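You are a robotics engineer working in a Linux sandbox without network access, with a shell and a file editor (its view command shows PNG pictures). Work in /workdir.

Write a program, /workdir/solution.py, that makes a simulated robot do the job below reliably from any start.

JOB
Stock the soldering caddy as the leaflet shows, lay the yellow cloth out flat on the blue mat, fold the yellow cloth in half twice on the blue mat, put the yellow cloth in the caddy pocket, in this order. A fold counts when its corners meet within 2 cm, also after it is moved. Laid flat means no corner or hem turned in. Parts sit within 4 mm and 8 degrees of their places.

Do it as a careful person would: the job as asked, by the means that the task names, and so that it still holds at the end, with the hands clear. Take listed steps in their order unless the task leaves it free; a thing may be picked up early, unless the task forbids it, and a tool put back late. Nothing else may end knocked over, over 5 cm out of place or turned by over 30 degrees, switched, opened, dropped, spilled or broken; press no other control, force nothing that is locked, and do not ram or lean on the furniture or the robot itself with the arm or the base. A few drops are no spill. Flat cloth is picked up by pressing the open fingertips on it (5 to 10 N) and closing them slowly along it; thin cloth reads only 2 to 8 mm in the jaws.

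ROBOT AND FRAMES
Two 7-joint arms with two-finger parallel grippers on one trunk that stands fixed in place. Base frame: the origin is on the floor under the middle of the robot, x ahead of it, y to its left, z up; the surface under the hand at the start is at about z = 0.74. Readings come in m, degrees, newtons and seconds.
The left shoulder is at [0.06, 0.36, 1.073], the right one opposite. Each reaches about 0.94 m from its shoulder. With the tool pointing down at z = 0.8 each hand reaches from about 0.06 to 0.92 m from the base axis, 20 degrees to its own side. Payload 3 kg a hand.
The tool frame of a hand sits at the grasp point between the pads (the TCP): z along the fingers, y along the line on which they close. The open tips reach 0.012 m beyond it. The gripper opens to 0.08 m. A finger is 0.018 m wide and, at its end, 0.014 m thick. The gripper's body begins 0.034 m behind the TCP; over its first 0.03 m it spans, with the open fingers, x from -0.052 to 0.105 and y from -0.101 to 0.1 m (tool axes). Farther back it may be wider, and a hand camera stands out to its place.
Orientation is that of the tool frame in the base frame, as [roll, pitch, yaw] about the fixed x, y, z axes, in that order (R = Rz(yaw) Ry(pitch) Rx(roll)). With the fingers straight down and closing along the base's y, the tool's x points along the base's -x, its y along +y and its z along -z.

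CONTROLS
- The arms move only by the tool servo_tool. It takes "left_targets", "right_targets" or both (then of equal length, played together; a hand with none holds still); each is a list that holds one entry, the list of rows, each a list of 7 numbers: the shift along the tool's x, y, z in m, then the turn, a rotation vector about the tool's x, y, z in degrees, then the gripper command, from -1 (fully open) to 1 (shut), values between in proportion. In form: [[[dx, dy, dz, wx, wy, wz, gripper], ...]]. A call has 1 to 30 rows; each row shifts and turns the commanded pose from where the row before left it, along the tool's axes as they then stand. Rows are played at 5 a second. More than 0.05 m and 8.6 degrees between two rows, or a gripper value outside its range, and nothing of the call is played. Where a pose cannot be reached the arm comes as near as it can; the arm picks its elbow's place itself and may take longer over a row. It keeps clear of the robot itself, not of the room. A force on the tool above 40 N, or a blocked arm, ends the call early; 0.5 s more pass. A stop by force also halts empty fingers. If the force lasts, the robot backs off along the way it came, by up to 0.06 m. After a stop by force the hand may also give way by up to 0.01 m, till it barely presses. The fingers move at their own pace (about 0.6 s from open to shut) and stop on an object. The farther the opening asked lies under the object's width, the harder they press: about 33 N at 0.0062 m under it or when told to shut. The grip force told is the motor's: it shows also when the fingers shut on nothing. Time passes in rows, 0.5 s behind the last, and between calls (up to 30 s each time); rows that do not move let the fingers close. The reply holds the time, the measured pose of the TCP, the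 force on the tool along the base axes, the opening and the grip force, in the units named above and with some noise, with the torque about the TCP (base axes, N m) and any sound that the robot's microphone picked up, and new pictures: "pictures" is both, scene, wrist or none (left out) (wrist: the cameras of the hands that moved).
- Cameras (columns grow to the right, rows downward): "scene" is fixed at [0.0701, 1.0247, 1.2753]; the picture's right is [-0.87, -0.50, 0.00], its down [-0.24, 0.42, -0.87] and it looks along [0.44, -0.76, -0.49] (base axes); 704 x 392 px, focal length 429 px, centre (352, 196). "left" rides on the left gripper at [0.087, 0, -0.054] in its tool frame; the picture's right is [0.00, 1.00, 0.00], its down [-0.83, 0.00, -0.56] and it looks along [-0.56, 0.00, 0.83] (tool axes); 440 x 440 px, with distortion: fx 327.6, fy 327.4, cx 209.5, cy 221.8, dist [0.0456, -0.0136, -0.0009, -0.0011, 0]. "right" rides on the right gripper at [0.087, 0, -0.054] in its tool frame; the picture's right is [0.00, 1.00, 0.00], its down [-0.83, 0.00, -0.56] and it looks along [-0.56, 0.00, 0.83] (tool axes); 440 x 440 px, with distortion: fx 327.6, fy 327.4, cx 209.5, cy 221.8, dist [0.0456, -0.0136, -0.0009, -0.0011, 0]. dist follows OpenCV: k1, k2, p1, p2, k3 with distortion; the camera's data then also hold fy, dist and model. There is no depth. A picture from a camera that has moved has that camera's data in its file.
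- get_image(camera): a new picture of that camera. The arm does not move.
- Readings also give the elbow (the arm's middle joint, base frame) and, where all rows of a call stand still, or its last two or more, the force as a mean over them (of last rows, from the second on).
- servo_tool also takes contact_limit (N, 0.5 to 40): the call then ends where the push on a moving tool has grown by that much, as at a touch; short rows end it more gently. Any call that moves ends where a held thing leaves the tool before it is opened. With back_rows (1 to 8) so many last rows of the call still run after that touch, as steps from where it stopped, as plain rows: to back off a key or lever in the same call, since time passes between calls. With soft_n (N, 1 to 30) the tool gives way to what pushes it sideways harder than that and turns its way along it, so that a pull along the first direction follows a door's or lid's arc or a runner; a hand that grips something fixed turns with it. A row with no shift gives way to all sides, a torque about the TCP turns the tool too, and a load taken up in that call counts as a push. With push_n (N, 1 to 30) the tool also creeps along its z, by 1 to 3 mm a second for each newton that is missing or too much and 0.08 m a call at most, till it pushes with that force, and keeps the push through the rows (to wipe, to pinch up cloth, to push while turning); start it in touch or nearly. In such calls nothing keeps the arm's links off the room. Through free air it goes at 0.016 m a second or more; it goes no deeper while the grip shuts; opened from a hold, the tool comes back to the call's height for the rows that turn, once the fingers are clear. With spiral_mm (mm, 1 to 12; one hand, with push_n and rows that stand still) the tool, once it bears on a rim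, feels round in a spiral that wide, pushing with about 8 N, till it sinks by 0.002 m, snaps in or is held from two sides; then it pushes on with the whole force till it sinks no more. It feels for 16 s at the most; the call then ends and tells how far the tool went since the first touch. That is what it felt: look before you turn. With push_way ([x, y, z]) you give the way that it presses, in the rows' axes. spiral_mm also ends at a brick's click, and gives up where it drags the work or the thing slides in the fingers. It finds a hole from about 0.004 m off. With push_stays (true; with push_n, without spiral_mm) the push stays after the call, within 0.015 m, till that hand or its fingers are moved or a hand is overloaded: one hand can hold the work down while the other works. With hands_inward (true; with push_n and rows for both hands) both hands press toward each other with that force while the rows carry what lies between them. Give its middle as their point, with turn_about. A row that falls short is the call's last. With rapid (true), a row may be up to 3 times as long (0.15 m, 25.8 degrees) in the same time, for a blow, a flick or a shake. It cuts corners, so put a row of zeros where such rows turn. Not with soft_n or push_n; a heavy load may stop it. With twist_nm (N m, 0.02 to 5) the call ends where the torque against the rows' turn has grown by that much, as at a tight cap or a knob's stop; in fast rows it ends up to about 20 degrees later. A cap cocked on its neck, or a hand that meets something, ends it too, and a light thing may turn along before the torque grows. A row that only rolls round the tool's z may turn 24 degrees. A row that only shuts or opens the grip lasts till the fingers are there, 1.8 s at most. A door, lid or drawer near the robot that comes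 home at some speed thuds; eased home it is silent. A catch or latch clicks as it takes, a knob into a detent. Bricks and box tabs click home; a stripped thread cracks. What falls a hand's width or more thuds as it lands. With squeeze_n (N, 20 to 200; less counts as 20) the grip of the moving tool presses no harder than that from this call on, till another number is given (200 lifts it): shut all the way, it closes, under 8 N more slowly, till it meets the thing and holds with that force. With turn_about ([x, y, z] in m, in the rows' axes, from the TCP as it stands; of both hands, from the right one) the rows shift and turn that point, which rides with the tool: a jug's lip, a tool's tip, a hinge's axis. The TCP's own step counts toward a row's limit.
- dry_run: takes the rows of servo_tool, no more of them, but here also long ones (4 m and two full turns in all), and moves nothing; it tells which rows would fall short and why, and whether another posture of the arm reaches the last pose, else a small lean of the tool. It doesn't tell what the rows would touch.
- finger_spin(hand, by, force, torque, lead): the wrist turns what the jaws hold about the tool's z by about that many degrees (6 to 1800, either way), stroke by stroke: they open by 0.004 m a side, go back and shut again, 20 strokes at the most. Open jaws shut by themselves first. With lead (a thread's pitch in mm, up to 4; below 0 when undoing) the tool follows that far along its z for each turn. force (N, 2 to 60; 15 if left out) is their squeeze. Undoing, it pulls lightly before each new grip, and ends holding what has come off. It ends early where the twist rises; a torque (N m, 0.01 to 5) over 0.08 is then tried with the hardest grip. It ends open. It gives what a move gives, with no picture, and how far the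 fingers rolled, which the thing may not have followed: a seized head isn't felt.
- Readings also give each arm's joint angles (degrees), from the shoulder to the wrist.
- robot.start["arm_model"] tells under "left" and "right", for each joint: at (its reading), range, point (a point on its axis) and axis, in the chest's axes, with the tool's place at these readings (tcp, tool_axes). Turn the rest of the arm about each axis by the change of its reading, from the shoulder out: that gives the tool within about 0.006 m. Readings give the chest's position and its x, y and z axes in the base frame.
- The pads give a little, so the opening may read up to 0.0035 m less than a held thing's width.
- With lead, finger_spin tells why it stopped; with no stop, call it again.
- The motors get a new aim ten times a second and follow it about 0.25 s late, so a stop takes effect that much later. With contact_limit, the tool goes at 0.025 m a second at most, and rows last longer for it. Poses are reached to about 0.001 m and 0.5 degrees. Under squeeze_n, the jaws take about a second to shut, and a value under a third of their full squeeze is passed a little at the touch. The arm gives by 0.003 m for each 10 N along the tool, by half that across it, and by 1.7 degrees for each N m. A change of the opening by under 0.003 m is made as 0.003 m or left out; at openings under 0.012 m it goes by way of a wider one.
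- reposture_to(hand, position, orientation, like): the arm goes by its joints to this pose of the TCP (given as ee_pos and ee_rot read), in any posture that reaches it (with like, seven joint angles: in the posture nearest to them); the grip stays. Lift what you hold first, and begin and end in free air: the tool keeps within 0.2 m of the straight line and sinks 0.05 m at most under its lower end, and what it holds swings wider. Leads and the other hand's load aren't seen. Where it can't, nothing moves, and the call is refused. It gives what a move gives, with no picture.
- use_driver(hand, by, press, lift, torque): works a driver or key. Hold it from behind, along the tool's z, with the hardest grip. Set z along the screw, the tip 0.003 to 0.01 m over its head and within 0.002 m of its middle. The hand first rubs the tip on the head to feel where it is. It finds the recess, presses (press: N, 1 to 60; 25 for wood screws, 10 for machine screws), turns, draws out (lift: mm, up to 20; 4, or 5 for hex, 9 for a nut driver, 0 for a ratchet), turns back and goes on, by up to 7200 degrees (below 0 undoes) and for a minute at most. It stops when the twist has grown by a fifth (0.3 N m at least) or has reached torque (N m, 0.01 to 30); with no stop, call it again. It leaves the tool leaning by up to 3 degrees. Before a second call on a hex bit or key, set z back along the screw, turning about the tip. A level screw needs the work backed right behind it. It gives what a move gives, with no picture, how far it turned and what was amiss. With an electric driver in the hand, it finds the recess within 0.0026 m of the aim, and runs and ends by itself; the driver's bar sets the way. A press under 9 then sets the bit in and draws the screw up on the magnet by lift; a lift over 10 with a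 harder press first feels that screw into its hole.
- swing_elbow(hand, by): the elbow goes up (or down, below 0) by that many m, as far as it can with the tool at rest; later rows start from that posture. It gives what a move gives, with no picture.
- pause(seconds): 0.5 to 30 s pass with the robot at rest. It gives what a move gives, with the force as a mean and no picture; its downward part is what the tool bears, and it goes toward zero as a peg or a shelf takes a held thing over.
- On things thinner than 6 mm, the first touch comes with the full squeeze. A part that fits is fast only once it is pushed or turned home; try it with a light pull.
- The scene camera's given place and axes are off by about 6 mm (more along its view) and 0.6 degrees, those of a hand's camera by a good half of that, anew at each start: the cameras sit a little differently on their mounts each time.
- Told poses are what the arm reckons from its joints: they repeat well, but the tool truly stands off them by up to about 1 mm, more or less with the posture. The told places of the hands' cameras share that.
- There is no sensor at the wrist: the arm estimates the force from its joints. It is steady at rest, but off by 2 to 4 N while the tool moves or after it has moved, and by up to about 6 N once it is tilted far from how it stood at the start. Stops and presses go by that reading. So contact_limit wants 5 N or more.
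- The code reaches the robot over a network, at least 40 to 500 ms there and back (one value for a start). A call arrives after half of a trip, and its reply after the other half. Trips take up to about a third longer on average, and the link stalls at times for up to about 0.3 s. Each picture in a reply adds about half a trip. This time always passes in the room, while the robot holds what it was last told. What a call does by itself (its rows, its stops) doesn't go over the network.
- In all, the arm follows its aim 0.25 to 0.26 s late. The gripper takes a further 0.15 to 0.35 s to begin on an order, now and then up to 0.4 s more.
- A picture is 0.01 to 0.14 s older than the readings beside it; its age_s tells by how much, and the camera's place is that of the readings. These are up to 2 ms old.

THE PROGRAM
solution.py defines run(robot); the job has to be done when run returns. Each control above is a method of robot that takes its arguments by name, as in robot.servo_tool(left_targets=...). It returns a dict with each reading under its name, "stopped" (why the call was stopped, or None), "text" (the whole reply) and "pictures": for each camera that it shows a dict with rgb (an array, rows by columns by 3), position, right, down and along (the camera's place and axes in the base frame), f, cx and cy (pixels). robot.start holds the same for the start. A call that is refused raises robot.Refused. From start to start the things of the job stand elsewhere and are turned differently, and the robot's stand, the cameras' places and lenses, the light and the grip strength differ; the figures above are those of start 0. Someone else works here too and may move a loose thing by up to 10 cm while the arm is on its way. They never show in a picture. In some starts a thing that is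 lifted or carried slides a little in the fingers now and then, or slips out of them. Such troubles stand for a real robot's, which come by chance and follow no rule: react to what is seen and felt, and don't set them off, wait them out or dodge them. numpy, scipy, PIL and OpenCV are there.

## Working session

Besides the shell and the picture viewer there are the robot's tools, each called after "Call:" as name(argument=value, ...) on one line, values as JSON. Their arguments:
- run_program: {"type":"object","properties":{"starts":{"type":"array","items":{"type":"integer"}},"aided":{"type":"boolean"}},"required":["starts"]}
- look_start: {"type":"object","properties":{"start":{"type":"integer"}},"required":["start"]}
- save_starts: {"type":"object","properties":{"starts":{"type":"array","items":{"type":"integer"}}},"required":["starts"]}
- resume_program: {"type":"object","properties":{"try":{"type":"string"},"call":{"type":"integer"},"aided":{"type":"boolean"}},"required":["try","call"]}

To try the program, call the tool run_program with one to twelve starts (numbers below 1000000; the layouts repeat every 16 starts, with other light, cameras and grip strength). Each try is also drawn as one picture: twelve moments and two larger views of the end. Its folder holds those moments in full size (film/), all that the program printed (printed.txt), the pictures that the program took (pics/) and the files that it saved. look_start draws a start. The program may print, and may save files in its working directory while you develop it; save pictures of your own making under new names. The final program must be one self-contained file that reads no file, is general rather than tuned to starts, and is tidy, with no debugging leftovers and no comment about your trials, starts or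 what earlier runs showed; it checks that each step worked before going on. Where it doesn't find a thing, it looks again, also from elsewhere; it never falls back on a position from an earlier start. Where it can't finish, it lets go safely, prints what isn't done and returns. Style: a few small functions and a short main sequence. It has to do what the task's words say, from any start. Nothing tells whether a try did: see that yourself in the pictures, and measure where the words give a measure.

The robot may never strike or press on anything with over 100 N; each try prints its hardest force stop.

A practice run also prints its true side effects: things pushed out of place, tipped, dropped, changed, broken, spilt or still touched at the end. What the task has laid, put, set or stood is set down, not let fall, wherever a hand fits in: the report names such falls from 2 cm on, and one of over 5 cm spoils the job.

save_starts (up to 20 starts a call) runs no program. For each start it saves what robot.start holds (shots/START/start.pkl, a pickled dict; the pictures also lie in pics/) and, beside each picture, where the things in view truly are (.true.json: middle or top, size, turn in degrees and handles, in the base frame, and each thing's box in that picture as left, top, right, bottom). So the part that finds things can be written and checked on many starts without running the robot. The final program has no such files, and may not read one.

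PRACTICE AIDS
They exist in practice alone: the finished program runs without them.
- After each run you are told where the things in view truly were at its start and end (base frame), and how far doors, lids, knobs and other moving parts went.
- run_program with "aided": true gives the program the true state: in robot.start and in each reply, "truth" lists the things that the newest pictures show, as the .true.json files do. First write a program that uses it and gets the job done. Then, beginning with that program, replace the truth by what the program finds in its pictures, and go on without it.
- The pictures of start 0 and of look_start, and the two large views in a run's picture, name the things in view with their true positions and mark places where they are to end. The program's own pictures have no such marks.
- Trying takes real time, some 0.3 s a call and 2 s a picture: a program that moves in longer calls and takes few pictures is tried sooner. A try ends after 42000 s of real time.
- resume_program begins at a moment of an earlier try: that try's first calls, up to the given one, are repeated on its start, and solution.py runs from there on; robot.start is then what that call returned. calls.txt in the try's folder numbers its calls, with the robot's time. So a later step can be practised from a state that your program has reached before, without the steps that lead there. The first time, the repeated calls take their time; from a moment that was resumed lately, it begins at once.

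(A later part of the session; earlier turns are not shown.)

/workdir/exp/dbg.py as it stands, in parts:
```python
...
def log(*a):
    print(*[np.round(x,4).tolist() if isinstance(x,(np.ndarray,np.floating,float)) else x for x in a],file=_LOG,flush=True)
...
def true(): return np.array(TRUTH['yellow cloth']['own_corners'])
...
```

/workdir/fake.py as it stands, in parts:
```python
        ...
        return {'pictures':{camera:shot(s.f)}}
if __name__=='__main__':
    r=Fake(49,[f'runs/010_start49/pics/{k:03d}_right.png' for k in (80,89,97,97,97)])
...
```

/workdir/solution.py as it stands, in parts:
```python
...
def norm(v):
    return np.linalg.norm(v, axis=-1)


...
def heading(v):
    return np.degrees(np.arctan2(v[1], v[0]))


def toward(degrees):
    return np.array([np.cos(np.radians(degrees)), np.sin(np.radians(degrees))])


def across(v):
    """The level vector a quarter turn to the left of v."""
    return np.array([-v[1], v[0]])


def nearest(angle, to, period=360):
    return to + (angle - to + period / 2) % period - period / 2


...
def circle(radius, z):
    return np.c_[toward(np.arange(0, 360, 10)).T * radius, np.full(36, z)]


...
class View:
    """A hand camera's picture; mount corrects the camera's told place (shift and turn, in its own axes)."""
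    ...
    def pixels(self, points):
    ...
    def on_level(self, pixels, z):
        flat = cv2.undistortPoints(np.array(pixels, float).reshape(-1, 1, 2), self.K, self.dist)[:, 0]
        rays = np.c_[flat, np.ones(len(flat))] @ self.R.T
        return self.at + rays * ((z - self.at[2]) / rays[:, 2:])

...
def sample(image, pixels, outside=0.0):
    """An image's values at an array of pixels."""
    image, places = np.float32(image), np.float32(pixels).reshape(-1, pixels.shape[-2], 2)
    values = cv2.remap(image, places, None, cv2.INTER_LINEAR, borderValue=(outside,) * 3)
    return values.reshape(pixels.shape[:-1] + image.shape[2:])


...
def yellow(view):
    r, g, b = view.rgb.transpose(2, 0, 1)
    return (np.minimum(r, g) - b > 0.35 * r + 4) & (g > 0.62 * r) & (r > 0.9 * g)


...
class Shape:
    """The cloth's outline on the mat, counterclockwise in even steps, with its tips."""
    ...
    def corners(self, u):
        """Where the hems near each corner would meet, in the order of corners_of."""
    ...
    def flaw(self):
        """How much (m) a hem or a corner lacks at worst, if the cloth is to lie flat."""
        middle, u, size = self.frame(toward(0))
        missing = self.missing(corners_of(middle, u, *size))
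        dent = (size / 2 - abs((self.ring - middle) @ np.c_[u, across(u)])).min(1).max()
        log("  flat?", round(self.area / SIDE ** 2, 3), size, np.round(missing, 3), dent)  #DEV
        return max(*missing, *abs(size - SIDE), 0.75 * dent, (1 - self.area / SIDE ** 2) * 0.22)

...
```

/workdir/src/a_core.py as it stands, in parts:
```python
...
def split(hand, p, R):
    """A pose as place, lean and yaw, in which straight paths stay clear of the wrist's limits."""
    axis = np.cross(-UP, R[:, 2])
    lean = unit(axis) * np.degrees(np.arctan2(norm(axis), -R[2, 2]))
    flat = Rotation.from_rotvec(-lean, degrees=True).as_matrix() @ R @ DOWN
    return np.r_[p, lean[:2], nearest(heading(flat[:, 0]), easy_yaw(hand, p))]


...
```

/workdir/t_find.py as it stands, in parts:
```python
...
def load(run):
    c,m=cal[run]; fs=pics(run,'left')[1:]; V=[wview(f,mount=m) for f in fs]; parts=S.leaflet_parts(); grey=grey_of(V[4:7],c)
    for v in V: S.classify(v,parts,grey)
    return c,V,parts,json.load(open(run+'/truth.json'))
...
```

```bash
cd /workdir && cat src/e_shape.py; sed -n 286,306p src/f_cloth.py
```

```text
# ---------------------------------------------------------------- the cloth: its shape

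SIDE = 0.295
STEP = 0.002


class Shape:
    """The cloth's outline on the mat, counterclockwise in even steps, with its tips."""

    def __init__(self, points):
        ring = np.r_[points, points[:1]]
        along = np.r_[0, np.cumsum(norm(np.diff(ring, axis=0)))]
        ring = np.stack([np.interp(np.arange(0, along[-1], STEP), along, c) for c in ring.T], 1)
        area = cv2.contourArea(ring.astype(np.float32), oriented=True)
        self.ring = ndimage.gaussian_filter1d(ring if area > 0 else ring[::-1], 0.7, axis=0, mode="wrap")
        self.area, self.middle = abs(area), ring.mean(0)
        back, ahead = (np.roll(self.ring, k, 0) - self.ring for k in (12, -12))
        angle = (heading(back.T) - heading(ahead.T)) % 360
        self.tips = list(np.nonzero((angle == ndimage.minimum_filter1d(angle, 21, mode="wrap")) & (angle < 140))[0])

    def __getitem__(self, index):
        return self.ring[index % len(self.ring)]

    def between(self, i, j):
        return self[np.arange(i, j + np.sign(j - i), np.sign(j - i))]

    def line(self, i, j):
        """A point of the outline between two indices, and the outward normal there."""
        points = self.between(min(i, j), max(i, j))
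        half = len(points) // 2
        return points.mean(0), -across(unit(points[-half:].mean(0) - points[:half].mean(0)))

    def waviness(self, i, j):
        points = self.between(i, j)
        return abs((points - points[0]) @ across(unit(points[-1] - points[0]))).max()

    def corner(self, i):
        """Where the hems at a tip would meet, and how much (0 to 1) the tip looks like a flat corner."""
        (a, m), (b, n) = self.line(i - 28, i - 7), self.line(i + 7, i + 28)
        if abs(m @ n) > 0.8:
            return self[i], 0.0
        meet = np.linalg.solve([m, n], [a @ m, b @ n])
        missing = norm(self.between(i - 8, i + 8) - meet).min()
        wavy = sum(self.waviness(i + 2 * s, i + 55 * s) for s in (-1, 1))
        return meet, np.exp(-(m @ n / 0.33) ** 2 - (missing / 0.012) ** 2 - (wavy / 0.028) ** 2)

    def frame(self, u):
        """The rectangle that the hems lie on: its middle, its direction nearest to u, and its size along and across that."""
        def misfit(x):
            return (abs((self.ring - x[:2]) @ np.c_[toward(x[2]), across(toward(x[2]))]) - x[3:] / 2).max(1)

        angle = nearest(cv2.minAreaRect(np.float32(self.ring * 1000))[2], heading(u), 90)
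        x = np.r_[self.middle, angle, np.ptp(self.ring @ np.c_[toward(angle), across(toward(angle))], axis=0) - 0.005]
        for scale in (0.004, 0.0015):
            x = least_squares(misfit, x, loss="cauchy", f_scale=scale, x_scale=[1, 1, 400, 1, 1]).x
        return x[:2], toward(x[2]), x[3:]

    def corners(self, u):
        """Where the hems near each corner would meet, in the order of corners_of."""
        middle, u, size = self.frame(u)
        axes, found = np.c_[u, across(u)], []
        for corner in (corners_of(middle, u, *size) - middle) @ axes:
            inside = (corner - (self.ring - middle) @ axes) * np.sign(corner)
            hems = [inside[(abs(inside[:, 1 - k] - 0.04) < 0.027) & (inside[:, k] < 0.03), k] for k in (0, 1)]
            found.append(middle + axes @ (corner - np.sign(corner) * [np.percentile(np.r_[hem, 0.03], 30) for hem in hems]))
        return np.array(found)

    def missing(self, corners):
        return np.array([norm(self.ring - corner).min() for corner in corners])

    def flaw(self):
        """How much (m) a hem or a corner lacks at worst, if the cloth is to lie flat."""
        middle, u, size = self.frame(toward(0))
        missing = self.missing(corners_of(middle, u, *size))
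        dent = (size / 2 - abs((self.ring - middle) @ np.c_[u, across(u)])).min(1).max()
        log("  flat?", round(self.area / SIDE ** 2, 3), size, np.round(missing, 3), dent)  #DEV
        return max(*missing, *abs(size - SIDE), 0.75 * dent, (1 - self.area / SIDE ** 2) * 0.22)

    def mismatch(self, u, deep, wide):
        """By how much (m) layers stand out at worst, if the cloth is to be folded to this size; a lack counts for less."""
        corners = self.corners(u)
        excess = norm(corners - np.roll(corners, -1, 0)) - [deep, wide, deep, wide]
        log("  folded?", (excess * 1000).round(1), "missing", (self.missing(corners) * 1000).round(), round(self.area / deep / wide, 3))  #DEV
        return max(excess.max(), -excess.min() / 3, self.missing(corners).max() / 3, (1 - self.area / deep / wide) / 25)

    def is_folded(self):
        return self.area < 0.6 * SIDE ** 2 and self.area > 0.85 * np.prod(cv2.minAreaRect(np.float32(self.ring))[1])

    def edge(self, start, way):
        """Where the outline lies from a place in the cloth, going one way."""
        ahead = (abs((self.ring - start) @ across(way)) < 0.035) & ((self.ring - start) @ way > 0)
        return start + way * np.percentile((self.ring[ahead] - start) @ way, 40)


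def corners_of(middle, u, deep, wide):
    """Near left, far left, far right and near right."""
    return np.array([middle + u * deep / 2 * a + across(u) * wide / 2 * b for a, b in ((-1, 1), (1, 1), (1, -1), (-1, -1))])


def park(rig, bench, hand):
    left_rest = above(np.maximum(bench.corner + [0.18, 0.42], [0.5, 0]), 0.28), tool(-60)
    rig.travel(hand, *(RIGHT_REST if hand == "right" else left_rest))


def camera_over(middle):
    """The right hand's pose for a look at a place, from as nearly above it as the arm reaches."""
    out = unit(middle - SHOULDER["right"][:2])
    for pitch in range(28, -1, -4):
        pose = camera_at(above(middle - out * 0.37 * np.tan(np.radians(28 - pitch)), 0.37), max(heading(out), 20), pitch)
        if reach_left("right", *pose) > 0.01:
            break
    return pose


def look_at_cloth(rig, bench, middle=None, height=0.002):
    """The cloth's shape, seen from above a place or over the whole free strip, failing that from elsewhere."""
    rig.lift(HANDS, 0.1)
    park(rig, bench, "left")
    wide = [camera_at(above(bench.corner + [0.075, y], 0.47), 0, 10) for y in (-0.2, 0.1, -0.35)]
    for pose in wide if middle is None else [camera_over(middle)] + wide:
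        rig.travel("right", *pose)
        view = bench.note(rig.view("right"))
        cl("state" if middle is None else "close")  #DEV
        outlines, _ = cv2.findContours(yellow(view).astype(np.uint8), cv2.RETR_EXTERNAL, cv2.CHAIN_APPROX_NONE)
        if any(cv2.contourArea(outline) > 1500 for outline in outlines):
            return Shape(view.on_level(max(outlines, key=cv2.contourArea)[:, 0], MAT + height)[:, :2])
    raise Unfinished("the cloth was not found")
    yield from grip_margins(terrain, stack_grips(corners))
    grips = strip_grips(corners[:2].mean(0) - across(u) * 0.013, corners[2:].mean(0))
    yield from carry_margins(terrain, grips, heading(u) + 90, [(middle + u * 0.16, 0.14, 0.08), (middle - u * 0.06, 0.012, 0.03)])


def best_place(terrain, headings, margins, ahead=0.21):
    """The middle and the direction that leave the most room."""
    best, most = None, -1.0
    for step in (0.02, 0.005):
        centre, angles = (best[0], heading(best[1]) + np.array([-3, 0, 3])) if best else (terrain.bench.corner + [ahead, -0.18], headings)
        for x, y, angle in itertools.product(*[range(-2, 3) if best else sorted(range(-4, 5), key=abs)] * 2, angles):
            place, least = (centre + step * np.array([x, y]), toward(angle)), 1.0
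            for margin in margins(terrain, *place):
                least = min(least, margin)
                if least <= most:
                    break
            else:
                best, most = place, least
    log("  place", best[0] - terrain.bench.corner, heading(best[1]), np.round(list(margins(terrain, *best)), 3))  #DEV
    return best
```

```bash
cd /workdir; cat t_pic.py; cat mp.py; for s in 720 721 724 726 731 732 733 734 735; do echo $s $(python3 t_pic.py 044 $s 'TWICE|POCKET|ONCE' | cut -c1-24 | tr '\n' ' '); done
```

```text
# t_pic.py RUN START pattern -> picture numbers whose camera lies nearest to the logged hand places
import sys,re,glob,json,numpy as np
r='runs/%s_start%s/'%(sys.argv[1],sys.argv[2])
P=[(f.split('/')[-1][:-5],json.load(open(f))) for f in sorted(glob.glob(r+'pics/*.json')) if 'true' not in f]
for l in open(r+'log.txt'):
    if re.search(sys.argv[3],l):
        out=[]
        for h,p in re.findall(r'\| ([lr]) (\[[^\]]*\])',l):
            p=np.array(eval(p)); best=[]
            for n,j in P:
                if n[4]==h and 'position' in j:
                    rt,dn,al=(np.array(j[k]) for k in('right','down','along')); x=-.83*dn-.56*al; z=-.56*dn+.83*al
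                    best.append((np.linalg.norm(np.array(j['position'])-.087*x+.054*z-p),n))
            out.append(min(best)[1][:5].replace('_',''))
        print(l[:40].strip(),*out)
#!/usr/bin/env python3
# mp.py cols scale crop(y0:y1 or -) RUN:name,name ...   names like 125r, or -3l (3rd picture of that camera from the end)
import sys,glob,cv2,numpy as np,os
cols=int(sys.argv[1]); sc=float(sys.argv[2]); y0,y1=(0,440) if sys.argv[3]=='-' else map(int,sys.argv[3].split(':')); ims=[]
for a in sys.argv[4:]:
    r,names=a.split(':'); run=sorted(glob.glob('runs/'+r.replace('_','_start')+'*'))[0]
    for n in names.split(','):
        cam={'l':'left','r':'right'}[n[-1]]; k=int(n[:-1]); f=sorted(glob.glob(f'{run}/pics/*_{cam}.png'))[k] if k<0 else f'{run}/pics/{k:03d}_{cam}.png'
        im=cv2.imread(f)[::-1,::-1][y0:y1]; im=cv2.resize(im,None,fx=sc,fy=sc,interpolation=cv2.INTER_AREA if sc<1 else cv2.INTER_CUBIC)
        cv2.putText(im,run[-3:]+':'+os.path.basename(f)[:5],(3,im.shape[0]-5),0,.45,(0,0,255),1); ims.append(im)
while len(ims)%cols: ims.append(ims[0]*0)
cv2.imwrite('v/m.png',np.vstack([np.hstack(ims[i:i+cols]) for i in range(0,len(ims),cols)]))
720 ONCE gaps [4, 14, 292, 2 TWICE gaps [4, 15, 16, 1 POCKET gaps [9, 11, 15,
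721 ONCE gaps [7, 10, 294, 2 TWICE gaps [8, 8, 12, 31 POCKET gaps [12, 17, 18, ONCE gaps [3, 18, 290, 2 TWICE gaps [5, 9, 34, 38
724 ONCE gaps [2, 13, 288, 2 ONCE gaps [11, 28, 277, TWICE gaps [13, 14, 18, POCKET gaps [14, 18, 21,
726 ONCE gaps [6, 12, 284, 2 TWICE gaps [11, 15, 18, POCKET gaps [10, 14, 15,
731 ONCE gaps [10, 17, 289, TWICE gaps [12, 14, 15, POCKET gaps [8, 12, 14,
732 ONCE gaps [8, 12, 288, 2 TWICE gaps [8, 11, 16, 1 POCKET gaps [10, 11, 13,
733 ONCE gaps [6, 6, 291, 29 TWICE gaps [7, 12, 14, 1 POCKET gaps [6, 13, 13, ONCE gaps [12, 15, 294, TWICE gaps [17, 20, 23, POCKET gaps [14, 17, 18,
734 ONCE gaps [3, 7, 296, 29 TWICE gaps [7, 12, 15, 1 POCKET gaps [6, 11, 11,
735 ONCE gaps [10, 21, 282, TWICE gaps [7, 9, 15, 33 POCKET gaps [7, 9, 10, 1
```

```bash
cd /workdir && ls runs/044_start734/pics | tail -30; cat runs/044_start734/pics/$(ls runs/044_start734/pics | grep json | tail -1) | head -c 900; echo; tail -32 runs/044_start734/calls.txt | cut -c1-110; cat src/b_view.py
```

```text
281_left.json
281_left.png
285_left.json
285_left.png
285_right.json
285_right.png
289_left.json
289_left.png
289_right.json
289_right.png
290_left.json
290_left.png
290_right.json
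290_right.png
294_right.json
294_right.png
301_left.json
301_left.png
301_right.json
301_right.png
302_left.json
302_left.png
302_right.json
302_right.png
303_left.json
303_left.png
303_right.json
303_right.png
309_right.json
309_right.png
{"position": [0.4864, 0.042, 1.1103], "right": [-0.6832, 0.7302, -0.0037], "down": [0.7258, 0.6797, 0.1058], "along": [0.0798, 0.0696, -0.9944], "f": 327.6, "cx": 209.5, "cy": 221.8, "fy": 327.4, "dist": [0.0456, -0.0136, -0.0009, -0.0011, 0], "model": "radial", "age_s": 0.096}
233 463.3 s get_image
234 467.9 s servo_tool
235 471.2 s servo_tool
236 474.0 s servo_tool
237 476.3 s servo_tool
238 478.5 s servo_tool
239 478.6 s get_image
240 480.9 s servo_tool
241 484.8 s servo_tool
242 491.0 s servo_tool
243 495.2 s servo_tool
244 496.6 s servo_tool
245 499.3 s servo_tool
246 500.5 s servo_tool
247 508.3 s servo_tool
248 509.2 s servo_tool
249 512.9 s servo_tool
250 517.0 s servo_tool
251 517.2 s get_image
252 521.3 s servo_tool
253 524.2 s servo_tool
254 526.2 s servo_tool
255 529.8 s servo_tool
256 531.8 s servo_tool
257 536.2 s servo_tool
258 540.2 s servo_tool
259 547.6 s servo_tool
260 548.6 s servo_tool
261 551.8 s servo_tool
262 554.8 s servo_tool
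263 556.5 s reposture_to
264 556.6 s get_image
# ---------------------------------------------------------------- seeing

class View:
    """A hand camera's picture; mount corrects the camera's told place (shift and turn, in its own axes)."""

    def __init__(self, shot, mount, fingers=()):
        self.shot, self.fingers = shot, fingers
        self.rgb = cv2.GaussianBlur(shot["rgb"].astype(np.float32), (0, 0), 0.6)
        self.K = np.array([[shot["f"], 0, shot["cx"]], [0, shot.get("fy", shot["f"]), shot["cy"]], [0, 0, 1]])
        self.dist = np.array(shot.get("dist", np.zeros(5)), float)
        self.aim(mount)

    def aim(self, mount):
        told = np.c_[self.shot["right"], self.shot["down"], self.shot["along"]]
        self.R = (Rotation.from_matrix(told) * Rotation.from_rotvec(mount[3:])).as_matrix()
        self.at = self.shot["position"] + told @ mount[:3]

    def pixels(self, points):
        c = (points - self.at) @ self.R
        x, y = (np.clip(c[..., i] / np.maximum(c[..., 2], 1e-6), -1.5, 1.5) for i in (0, 1))
        k1, k2, p1, p2, _ = self.dist
        r2 = x * x + y * y
        gain = 1 + r2 * (k1 + k2 * r2)
        u = x * gain + 2 * p1 * x * y + p2 * (r2 + 2 * x * x)
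        v = y * gain + p1 * (r2 + 2 * y * y) + 2 * p2 * x * y
        return np.stack([u * self.K[0, 0] + self.K[0, 2], v * self.K[1, 1] + self.K[1, 2]], -1)

    def on_level(self, pixels, z):
        flat = cv2.undistortPoints(np.array(pixels, float).reshape(-1, 1, 2), self.K, self.dist)[:, 0]
        rays = np.c_[flat, np.ones(len(flat))] @ self.R.T
        return self.at + rays * ((z - self.at[2]) / rays[:, 2:])

    def scale(self, point):
        """Pixels a metre at a point."""
        return self.K[0, 0] / max((point - self.at) @ self.R[:, 2], 0.05)

    def covered_by(self, solids, wider=0):
        """The pixels behind convex solids, each given by its corners."""
        mask = np.zeros(self.rgb.shape[:2], np.uint8)
        for corners in solids:
            cv2.fillConvexPoly(mask, cv2.convexHull(np.int32(self.pixels(corners) * 16)), 1, shift=4)
        return cv2.dilate(mask, np.ones((2 * wider + 1,) * 2)) > 0


def camera_at(place, yaw=0.0, pitch=34.0):
    """The tool pose that puts the hand's camera at a place; at the usual pitch it looks straight down."""
    R = tool(yaw, pitch)
    return place - R @ LENS, R


def sample(image, pixels, outside=0.0):
    """An image's values at an array of pixels."""
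    image, places = np.float32(image), np.float32(pixels).reshape(-1, pixels.shape[-2], 2)
    values = cv2.remap(image, places, None, cv2.INTER_LINEAR, borderValue=(outside,) * 3)
    return values.reshape(pixels.shape[:-1] + image.shape[2:])


def blurred(mask, sigma):
    return cv2.GaussianBlur(np.float32(mask), (0, 0), sigma)


def yellow(view):
    r, g, b = view.rgb.transpose(2, 0, 1)
    return (np.minimum(r, g) - b > 0.35 * r + 4) & (g > 0.62 * r) & (r > 0.9 * g)


def blue(view):
    r, g, b = view.rgb.transpose(2, 0, 1)
    return (b > 1.15 * r + 3) & (g > r)


def outline(view, solids):
    """Points round the silhouette of convex solids, with their outward normals in the picture."""
    points, normals = [], []
    for corners in solids:
        pixels = view.pixels(corners)
        hull = cv2.convexHull(np.float32(pixels), returnPoints=False)[:, 0]
        hull = np.r_[hull, hull[0]]
        sides = np.diff(pixels[hull], axis=0)
        along = np.r_[0, np.cumsum(norm(sides))]
        steps = np.linspace(0, along[-1], int(min(along[-1] / 3, 90)) + 3)[1:-1]
        points.append(np.stack([np.interp(steps, along, c) for c in corners[hull].T], 1))
        sides = sides[np.searchsorted(along, steps) - 1]
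        normals.append(sides[:, ::-1] * [1, -1] / norm(sides)[:, None])
    points, normals = np.vstack(points), np.vstack(normals)
    outer = sample(view.covered_by(solids), view.pixels(points) + 2 * normals) < 0.5
    return points[outer], normals[outer]


def edges(view, inside, solids, reach):
    """Where the picture has the solids' outline: its points, their true pixels, the normals and weights."""
    points, normals = outline(view, solids)
    if len(points):
        seen = ~np.isnan(sample(inside, view.pixels(points), np.nan))
        points, normals = points[seen], normals[seen]
    if not len(points):
        return points, normals, normals, np.zeros(0)
    steps, start = np.arange(-reach - 2, reach + 2.1, 0.5), view.pixels(points)
    lines = start[:, None] + normals[:, None] * steps[:, None]
    rgb, inside, steps = sample(view.rgb, lines), sample(inside, lines, np.nan), steps[4:-4]
    gate = np.nan_to_num(np.clip(inside[:, :-8] - inside[:, 8:], 0, 1))
    sharp = norm(rgb[:, 5:-3] - rgb[:, 3:-5]) * gate
    best = steps[np.argmax(sharp * np.exp(-(steps / reach) ** 2 / 2), 1)]
    peak = (sharp * (abs(steps - best[:, None]) < 1.6)) ** 3 + 1e-9
    shifts = peak @ steps / peak.sum(1)
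    return points, start + normals * shifts[:, None], normals, np.clip(peak.max(1) ** (1 / 3) / 15 - 0.15, 0, 1)


def misfit(view, points, pixels, normals, weights):
    return ((view.pixels(points) - pixels) * normals).sum(1) * weights


def best_fit(misfits, x, reach):
    """The numbers (in units of how far they may be off) that leave the least misfit, stray edges aside."""
    soft = max(reach / 5, 0.4)
    return least_squares(lambda x: np.r_[np.arcsinh(np.concatenate(misfits(x)) / soft) * soft, x], x, max_nfev=8, diff_step=None).x
```

```bash
cd /workdir && cat > t_ds.py <<'EOF'
# dataset of close looks at folded cloth: (run,start,tag,pic,corners)
import sys,re,glob,json,pickle,numpy as np,os
D=[]
for r in sorted(glob.glob('runs/04[34]_start*')+glob.glob('runs/039_start*')):
    L=open(r+'/log.txt').read().split('\n')
    mount=[eval(l[l.index('('):]) for l in L if l.startswith('SETUP')]
    if not mount: continue
    pics=[]
    for f in sorted(glob.glob(r+'/pics/*_right.true.json')):
        t=json.load(open(f)); t=t if isinstance(t,list) else t.get('things',t.get('truth',[]))
        c=[x for x in t if x['name']=='yellow cloth']
        if c: pics.append((f[:-10],np.array(c[0]['own_corners'])))
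    for i,l in enumerate(L):
        if l.startswith(('ONCE','TWICE','POCKET')):
            c=np.c_[np.array(eval(re.search(r' xy (\[\[.*?\]\])',l)[1])),np.array(eval(re.search(r' z (\[.*?\])',l)[1]))+740]/1000
            D.append(dict(run=r,tag=l.split()[0],c=c,mount=mount[0],n=len(pics)))
print(len(D),[d['n'] for d in D][:10]); print(glob.glob('runs/044_start734/pics/309*'))
EOF
python3 t_ds.py; head -c 600 runs/044_start734/calls.txt; grep -c get_image runs/044_start734/calls.txt; ls runs/044_start734/pics/*.png | wc -l
```

```text
111 [0, 0, 0, 0, 0, 0, 0, 0, 0, 0]
['runs/044_start734/pics/309_right.json', 'runs/044_start734/pics/309_right.png']
1 1.3 s servo_tool
2 4.9 s servo_tool
3 7.3 s reposture_to
4 8.6 s servo_tool
5 8.7 s get_image
6 11.7 s servo_tool
7 11.8 s get_image
8 16.1 s servo_tool
9 16.2 s get_image
10 20.5 s servo_tool
11 20.6 s get_image
12 21.5 s servo_tool
13 23.2 s servo_tool
14 23.4 s get_image
15 27.7 s servo_tool
16 27.8 s get_image
17 32.1 s servo_tool
18 34.2 s reposture_to
19 34.3 s get_image
20 48.7 s servo_tool
21 50.2 s reposture_to
22 53.7 s servo_tool
23 55.8 s reposture_to
24 55.9 s get_image
25 57.6 s servo_tool
26 57.8 s get_image
27 60.6 s servo_tool
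28 60.8 s get_image
29 65.3 s servo_tool
30 66.140
61
```

```bash
cd /workdir && cat > t_ds.py <<'EOF'
# dataset of looks at the cloth: pickled list of dict(run,tag,pic,c,mount)
import sys,re,glob,json,pickle,numpy as np,os
D=[]
for r in sorted(glob.glob('runs/04[3-9]_start*')+glob.glob('runs/039_start*')):
    L=open(r+'/log.txt').read().split('\n')
    mount=[eval(l[l.index('('):]) for l in L if l.startswith('SETUP')]
    if not mount: continue
    pics=[f[:-4] for f in sorted(glob.glob(r+'/pics/*_right.png')) if not os.path.exists(f.replace('right','left'))]
    looks=[i for i,l in enumerate(L) if l.startswith(('state','close'))]
    for i,p in list(zip(looks[::-1],pics[::-1]))[::-1]:
        l=L[i]; c=np.array(eval(l[6:l.index(' open')])); nx=L[i+1].split()[0] if L[i+1].strip() else ''
        aim=any(k.startswith('AIM') for k in L[i+1:i+4])
        D.append(dict(run=r[5:].replace('start',''),kind=l[:5],tag=nx if nx in('ONCE','TWICE','POCKET') else 'FLAT' if aim else '',pic=p,c=c,mount=mount[0],open=float(l.split('open ')[1].split()[0])))
pickle.dump(D,open('ds.pkl','wb'))
from collections import Counter
print(Counter((d['run'][:3],d['tag']) for d in D))
EOF
python3 t_ds.py
cat > t_dsv.py <<'EOF'
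# rectified, stretched crops about the meeting corners with the true corners marked. t_dsv.py TAG runprefix
import sys,pickle,json,cv2,numpy as np
import solution as S
def view(d):
    j=json.load(open(d['pic']+'.json')); j['rgb']=cv2.imread(d['pic']+'.png')[...,::-1]
    for k in('position','right','down','along'): j[k]=np.array(j[k])
    return S.View(j,np.array(d['mount'][2]))
if __name__=='__main__':
    ims=[]
    for d in pickle.load(open('ds.pkl','rb')):
        if d['tag']==sys.argv[1] and d['run'].startswith(sys.argv[2]):
            v=view(d); m=d['c'].mean(0); z=.759 if d['tag']=='POCKET' else .745; n=280; h=.085; m=m-[.045,.045,0]
            g=np.linspace(h,-h,n); P=np.stack(np.broadcast_arrays(m[0]+g[:,None],m[1]+g[None],z),-1)
            im=S.sample(v.rgb,v.pixels(P)); y=S.sample(S.yellow(v),v.pixels(P))>.5; l=im[...,:2].sum(-1); lo,hi=np.percentile(l[y],[1,99.5])
            o=np.where(y,np.clip((l-lo)/(hi-lo),0,1)*225+30,0); o=cv2.cvtColor(np.uint8(o),cv2.COLOR_GRAY2BGR)
            for c in d['c']:
                q=v.on_level(v.pixels(c[None]),z)[0]; k=(c[2]>=d['c'][:,2].max()) 
                cv2.circle(o,(int((m[1]+h-q[1])/2/h*n),int((m[0]+h-q[0])/2/h*n)),2,(0,0,255) if k else (0,255,0),-1)
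            cv2.putText(o,d['run'],(3,n-5),0,.45,(0,0,255),1); ims.append(o)
    while len(ims)%5: ims.append(ims[0]*0)
    cv2.imwrite('v/m.png',np.vstack([np.hstack(ims[i:i+5]) for i in range(0,len(ims),5)]))
EOF
python3 t_dsv.py TWICE 044
```

```text
Counter({('044', ''): 261, ('039', ''): 258, ('043', ''): 254, ('039', 'ONCE'): 17, ('039', 'TWICE'): 17, ('044', 'FLAT'): 17, ('044', 'ONCE'): 17, ('043', 'FLAT'): 15, ('043', 'ONCE'): 15, ('044', 'TWICE'): 13, ('044', 'POCKET'): 10, ('043', 'TWICE'): 9, ('043', 'POCKET'): 7, ('039', 'POCKET'): 6})
```

View /workdir/v/m.png

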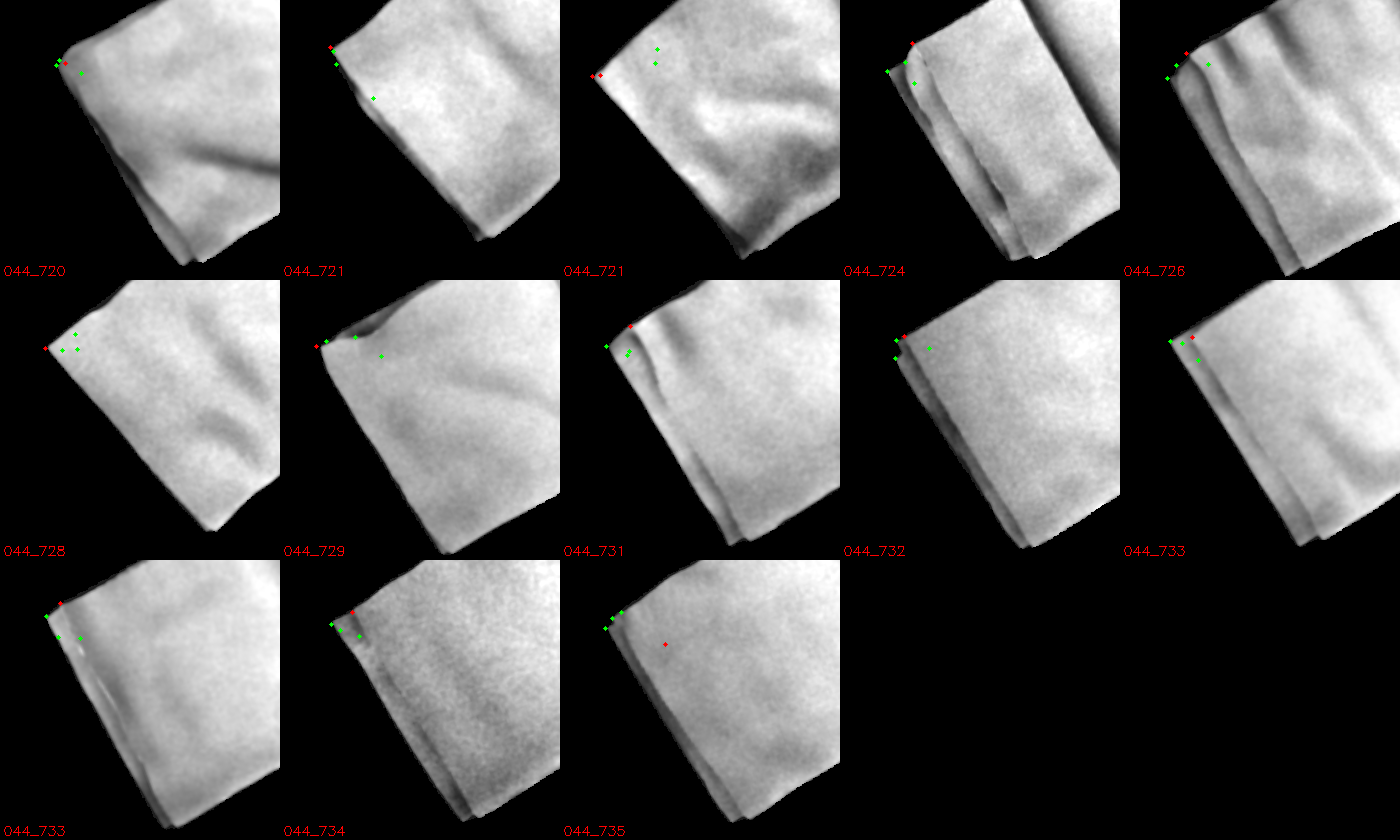

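```bash
cd /workdir && cat > t_dsf.py <<'EOF'
# rectified near-flat states. t_dsf.py first count [tag]
import sys,pickle,json,cv2,numpy as np
import solution as S
from t_dsv import view
D=pickle.load(open('ds.pkl','rb')); ims=[]
sel=[d for i,d in enumerate(D) if d['run'].startswith('044') and d['kind']=='close' and d['open']>.92 and (d['tag']=='FLAT' if len(sys.argv)>3 else D[i-1]['kind']=='state')]
print(len(sel))
for d in sel[int(sys.argv[1]):][:int(sys.argv[2])]:
    v=view(d); m=d['c'].mean(0); z=.742; n=250; h=.175; e=d['c'][1,:2]-d['c'][0,:2]; u=S.toward(S.nearest(S.heading(e),15,90)); w=S.across(u)
    g=np.linspace(h,-h,n); P=np.concatenate([m[:2]+g[:,None,None]*u+g[None,:,None]*w,np.full((n,n,1),z)],-1)
    im=S.sample(v.rgb,v.pixels(P)); y=S.sample(S.yellow(v),v.pixels(P))>.5; l=im[...,:2].sum(-1); lo,hi=np.percentile(l[y],[.5,99.8])
    o=np.where(y,np.clip((l-lo)/(hi-lo),0,1)*205+50,0); o=cv2.cvtColor(np.uint8(o),cv2.COLOR_GRAY2BGR)
    for c in d['c']:
        q=v.on_level(v.pixels(c[None]),z)[0][:2]-m[:2]; p=np.array([(h-q@w)/2/h*n,(h-q@u)/2/h*n])
        cv2.circle(o,tuple(map(int,p)),2,(0,0,255),-1); cv2.putText(o,'%d'%round((c[2]-.74)*1000),tuple(map(int,p*.8+n*.1-[6,-4])),0,.4,(255,0,0),1)
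    cv2.putText(o,d['run'][4:]+':'+d['pic'].split('/')[-1][:3],(90,n-3),0,.42,(0,0,255),1); ims.append(o)
while len(ims)%6: ims.append(ims[0]*0)
cv2.imwrite('v/m.png',np.vstack([np.hstack(ims[i:i+6]) for i in range(0,len(ims),6)]))
EOF
python3 t_dsf.py 0 24
```

```text
35
```

View /workdir/v/m.png

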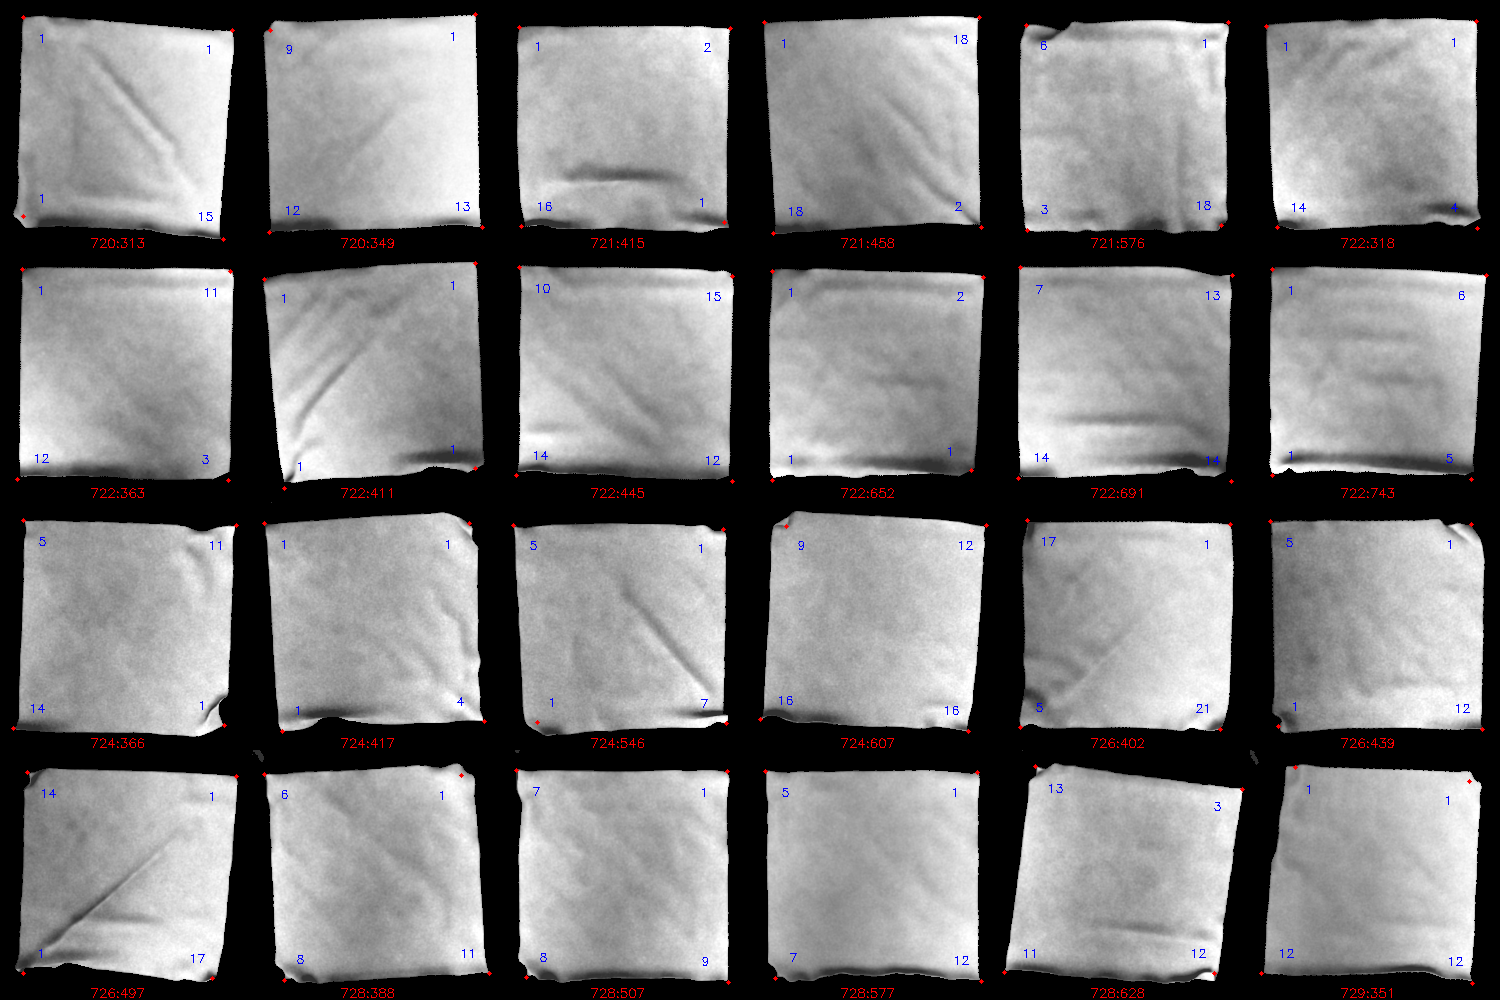

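```bash
cd /workdir && cat > t_flat.py <<'EOF'
import sys,pickle,json,cv2,numpy as np
import solution as S
from t_dsv import view
from numpy.linalg import norm
S.log=lambda *a:None
D=pickle.load(open('ds.pkl','rb'))
def shape(d,h=.002):
    v=view(d); o,_=cv2.findContours(S.yellow(v).astype(np.uint8),cv2.RETR_EXTERNAL,cv2.CHAIN_APPROX_NONE)
    return v,S.Shape(v.on_level(max(o,key=cv2.contourArea)[:,0],S.MAT+h)[:,:2])
R=[]
for i,d in enumerate(D):
    if d['kind']=='close' and d['open']>.92:
        v,s=shape(d); c=s.corners(S.toward(15)); o=[int(np.argmin(norm(d['c'][:,:2]-k,axis=1))) for k in c]; t=d['c'][o]
        if norm(t[:,:2]-c,axis=1).max()>.06: continue
        r=dict(run=d['run'],pic=d['pic'].split('/')[-1][:3],tag=d['tag'],t=t,c=c,ring=s.ring,at=v.at,flaw=s.flaw(),area=s.area/S.SIDE**2,open=d['open'])
        if D[i-1]['kind']=='state' and abs(D[i-1]['c']-d['c']).max()<.002:
            v2,s2=shape(D[i-1]); r['at2']=v2.at; r['ring2']=s2.ring
        R.append(r)
pickle.dump(R,open('flat.pkl','wb')); print(len(R),sum('at2' in r for r in R))
for r in [r for r in R if 'at2' in r][-8:]: print(r['run'],(r['at']-r['t'].mean(0)).round(2),(r['at2']-r['t'].mean(0)).round(2))
EOF
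python3 t_flat.py
```

```text
235 80
044_729 [ 0.   -0.    0.37] [-0.18 -0.    0.47]
044_731 [ 0.   -0.    0.36] [-0.16 -0.01  0.46]
044_732 [0.   0.   0.36] [-0.13  0.02  0.46]
044_733 [-0.    0.    0.37] [-0.13 -0.01  0.47]
044_733 [-0.   -0.01  0.37] [-0.13 -0.01  0.47]
044_733 [ 0.01 -0.    0.35] [-0.12 -0.01  0.45]
044_734 [ 0.   -0.    0.37] [-0.2  -0.    0.46]
044_735 [ 0.   -0.    0.36] [-0.21  0.03  0.46]
```

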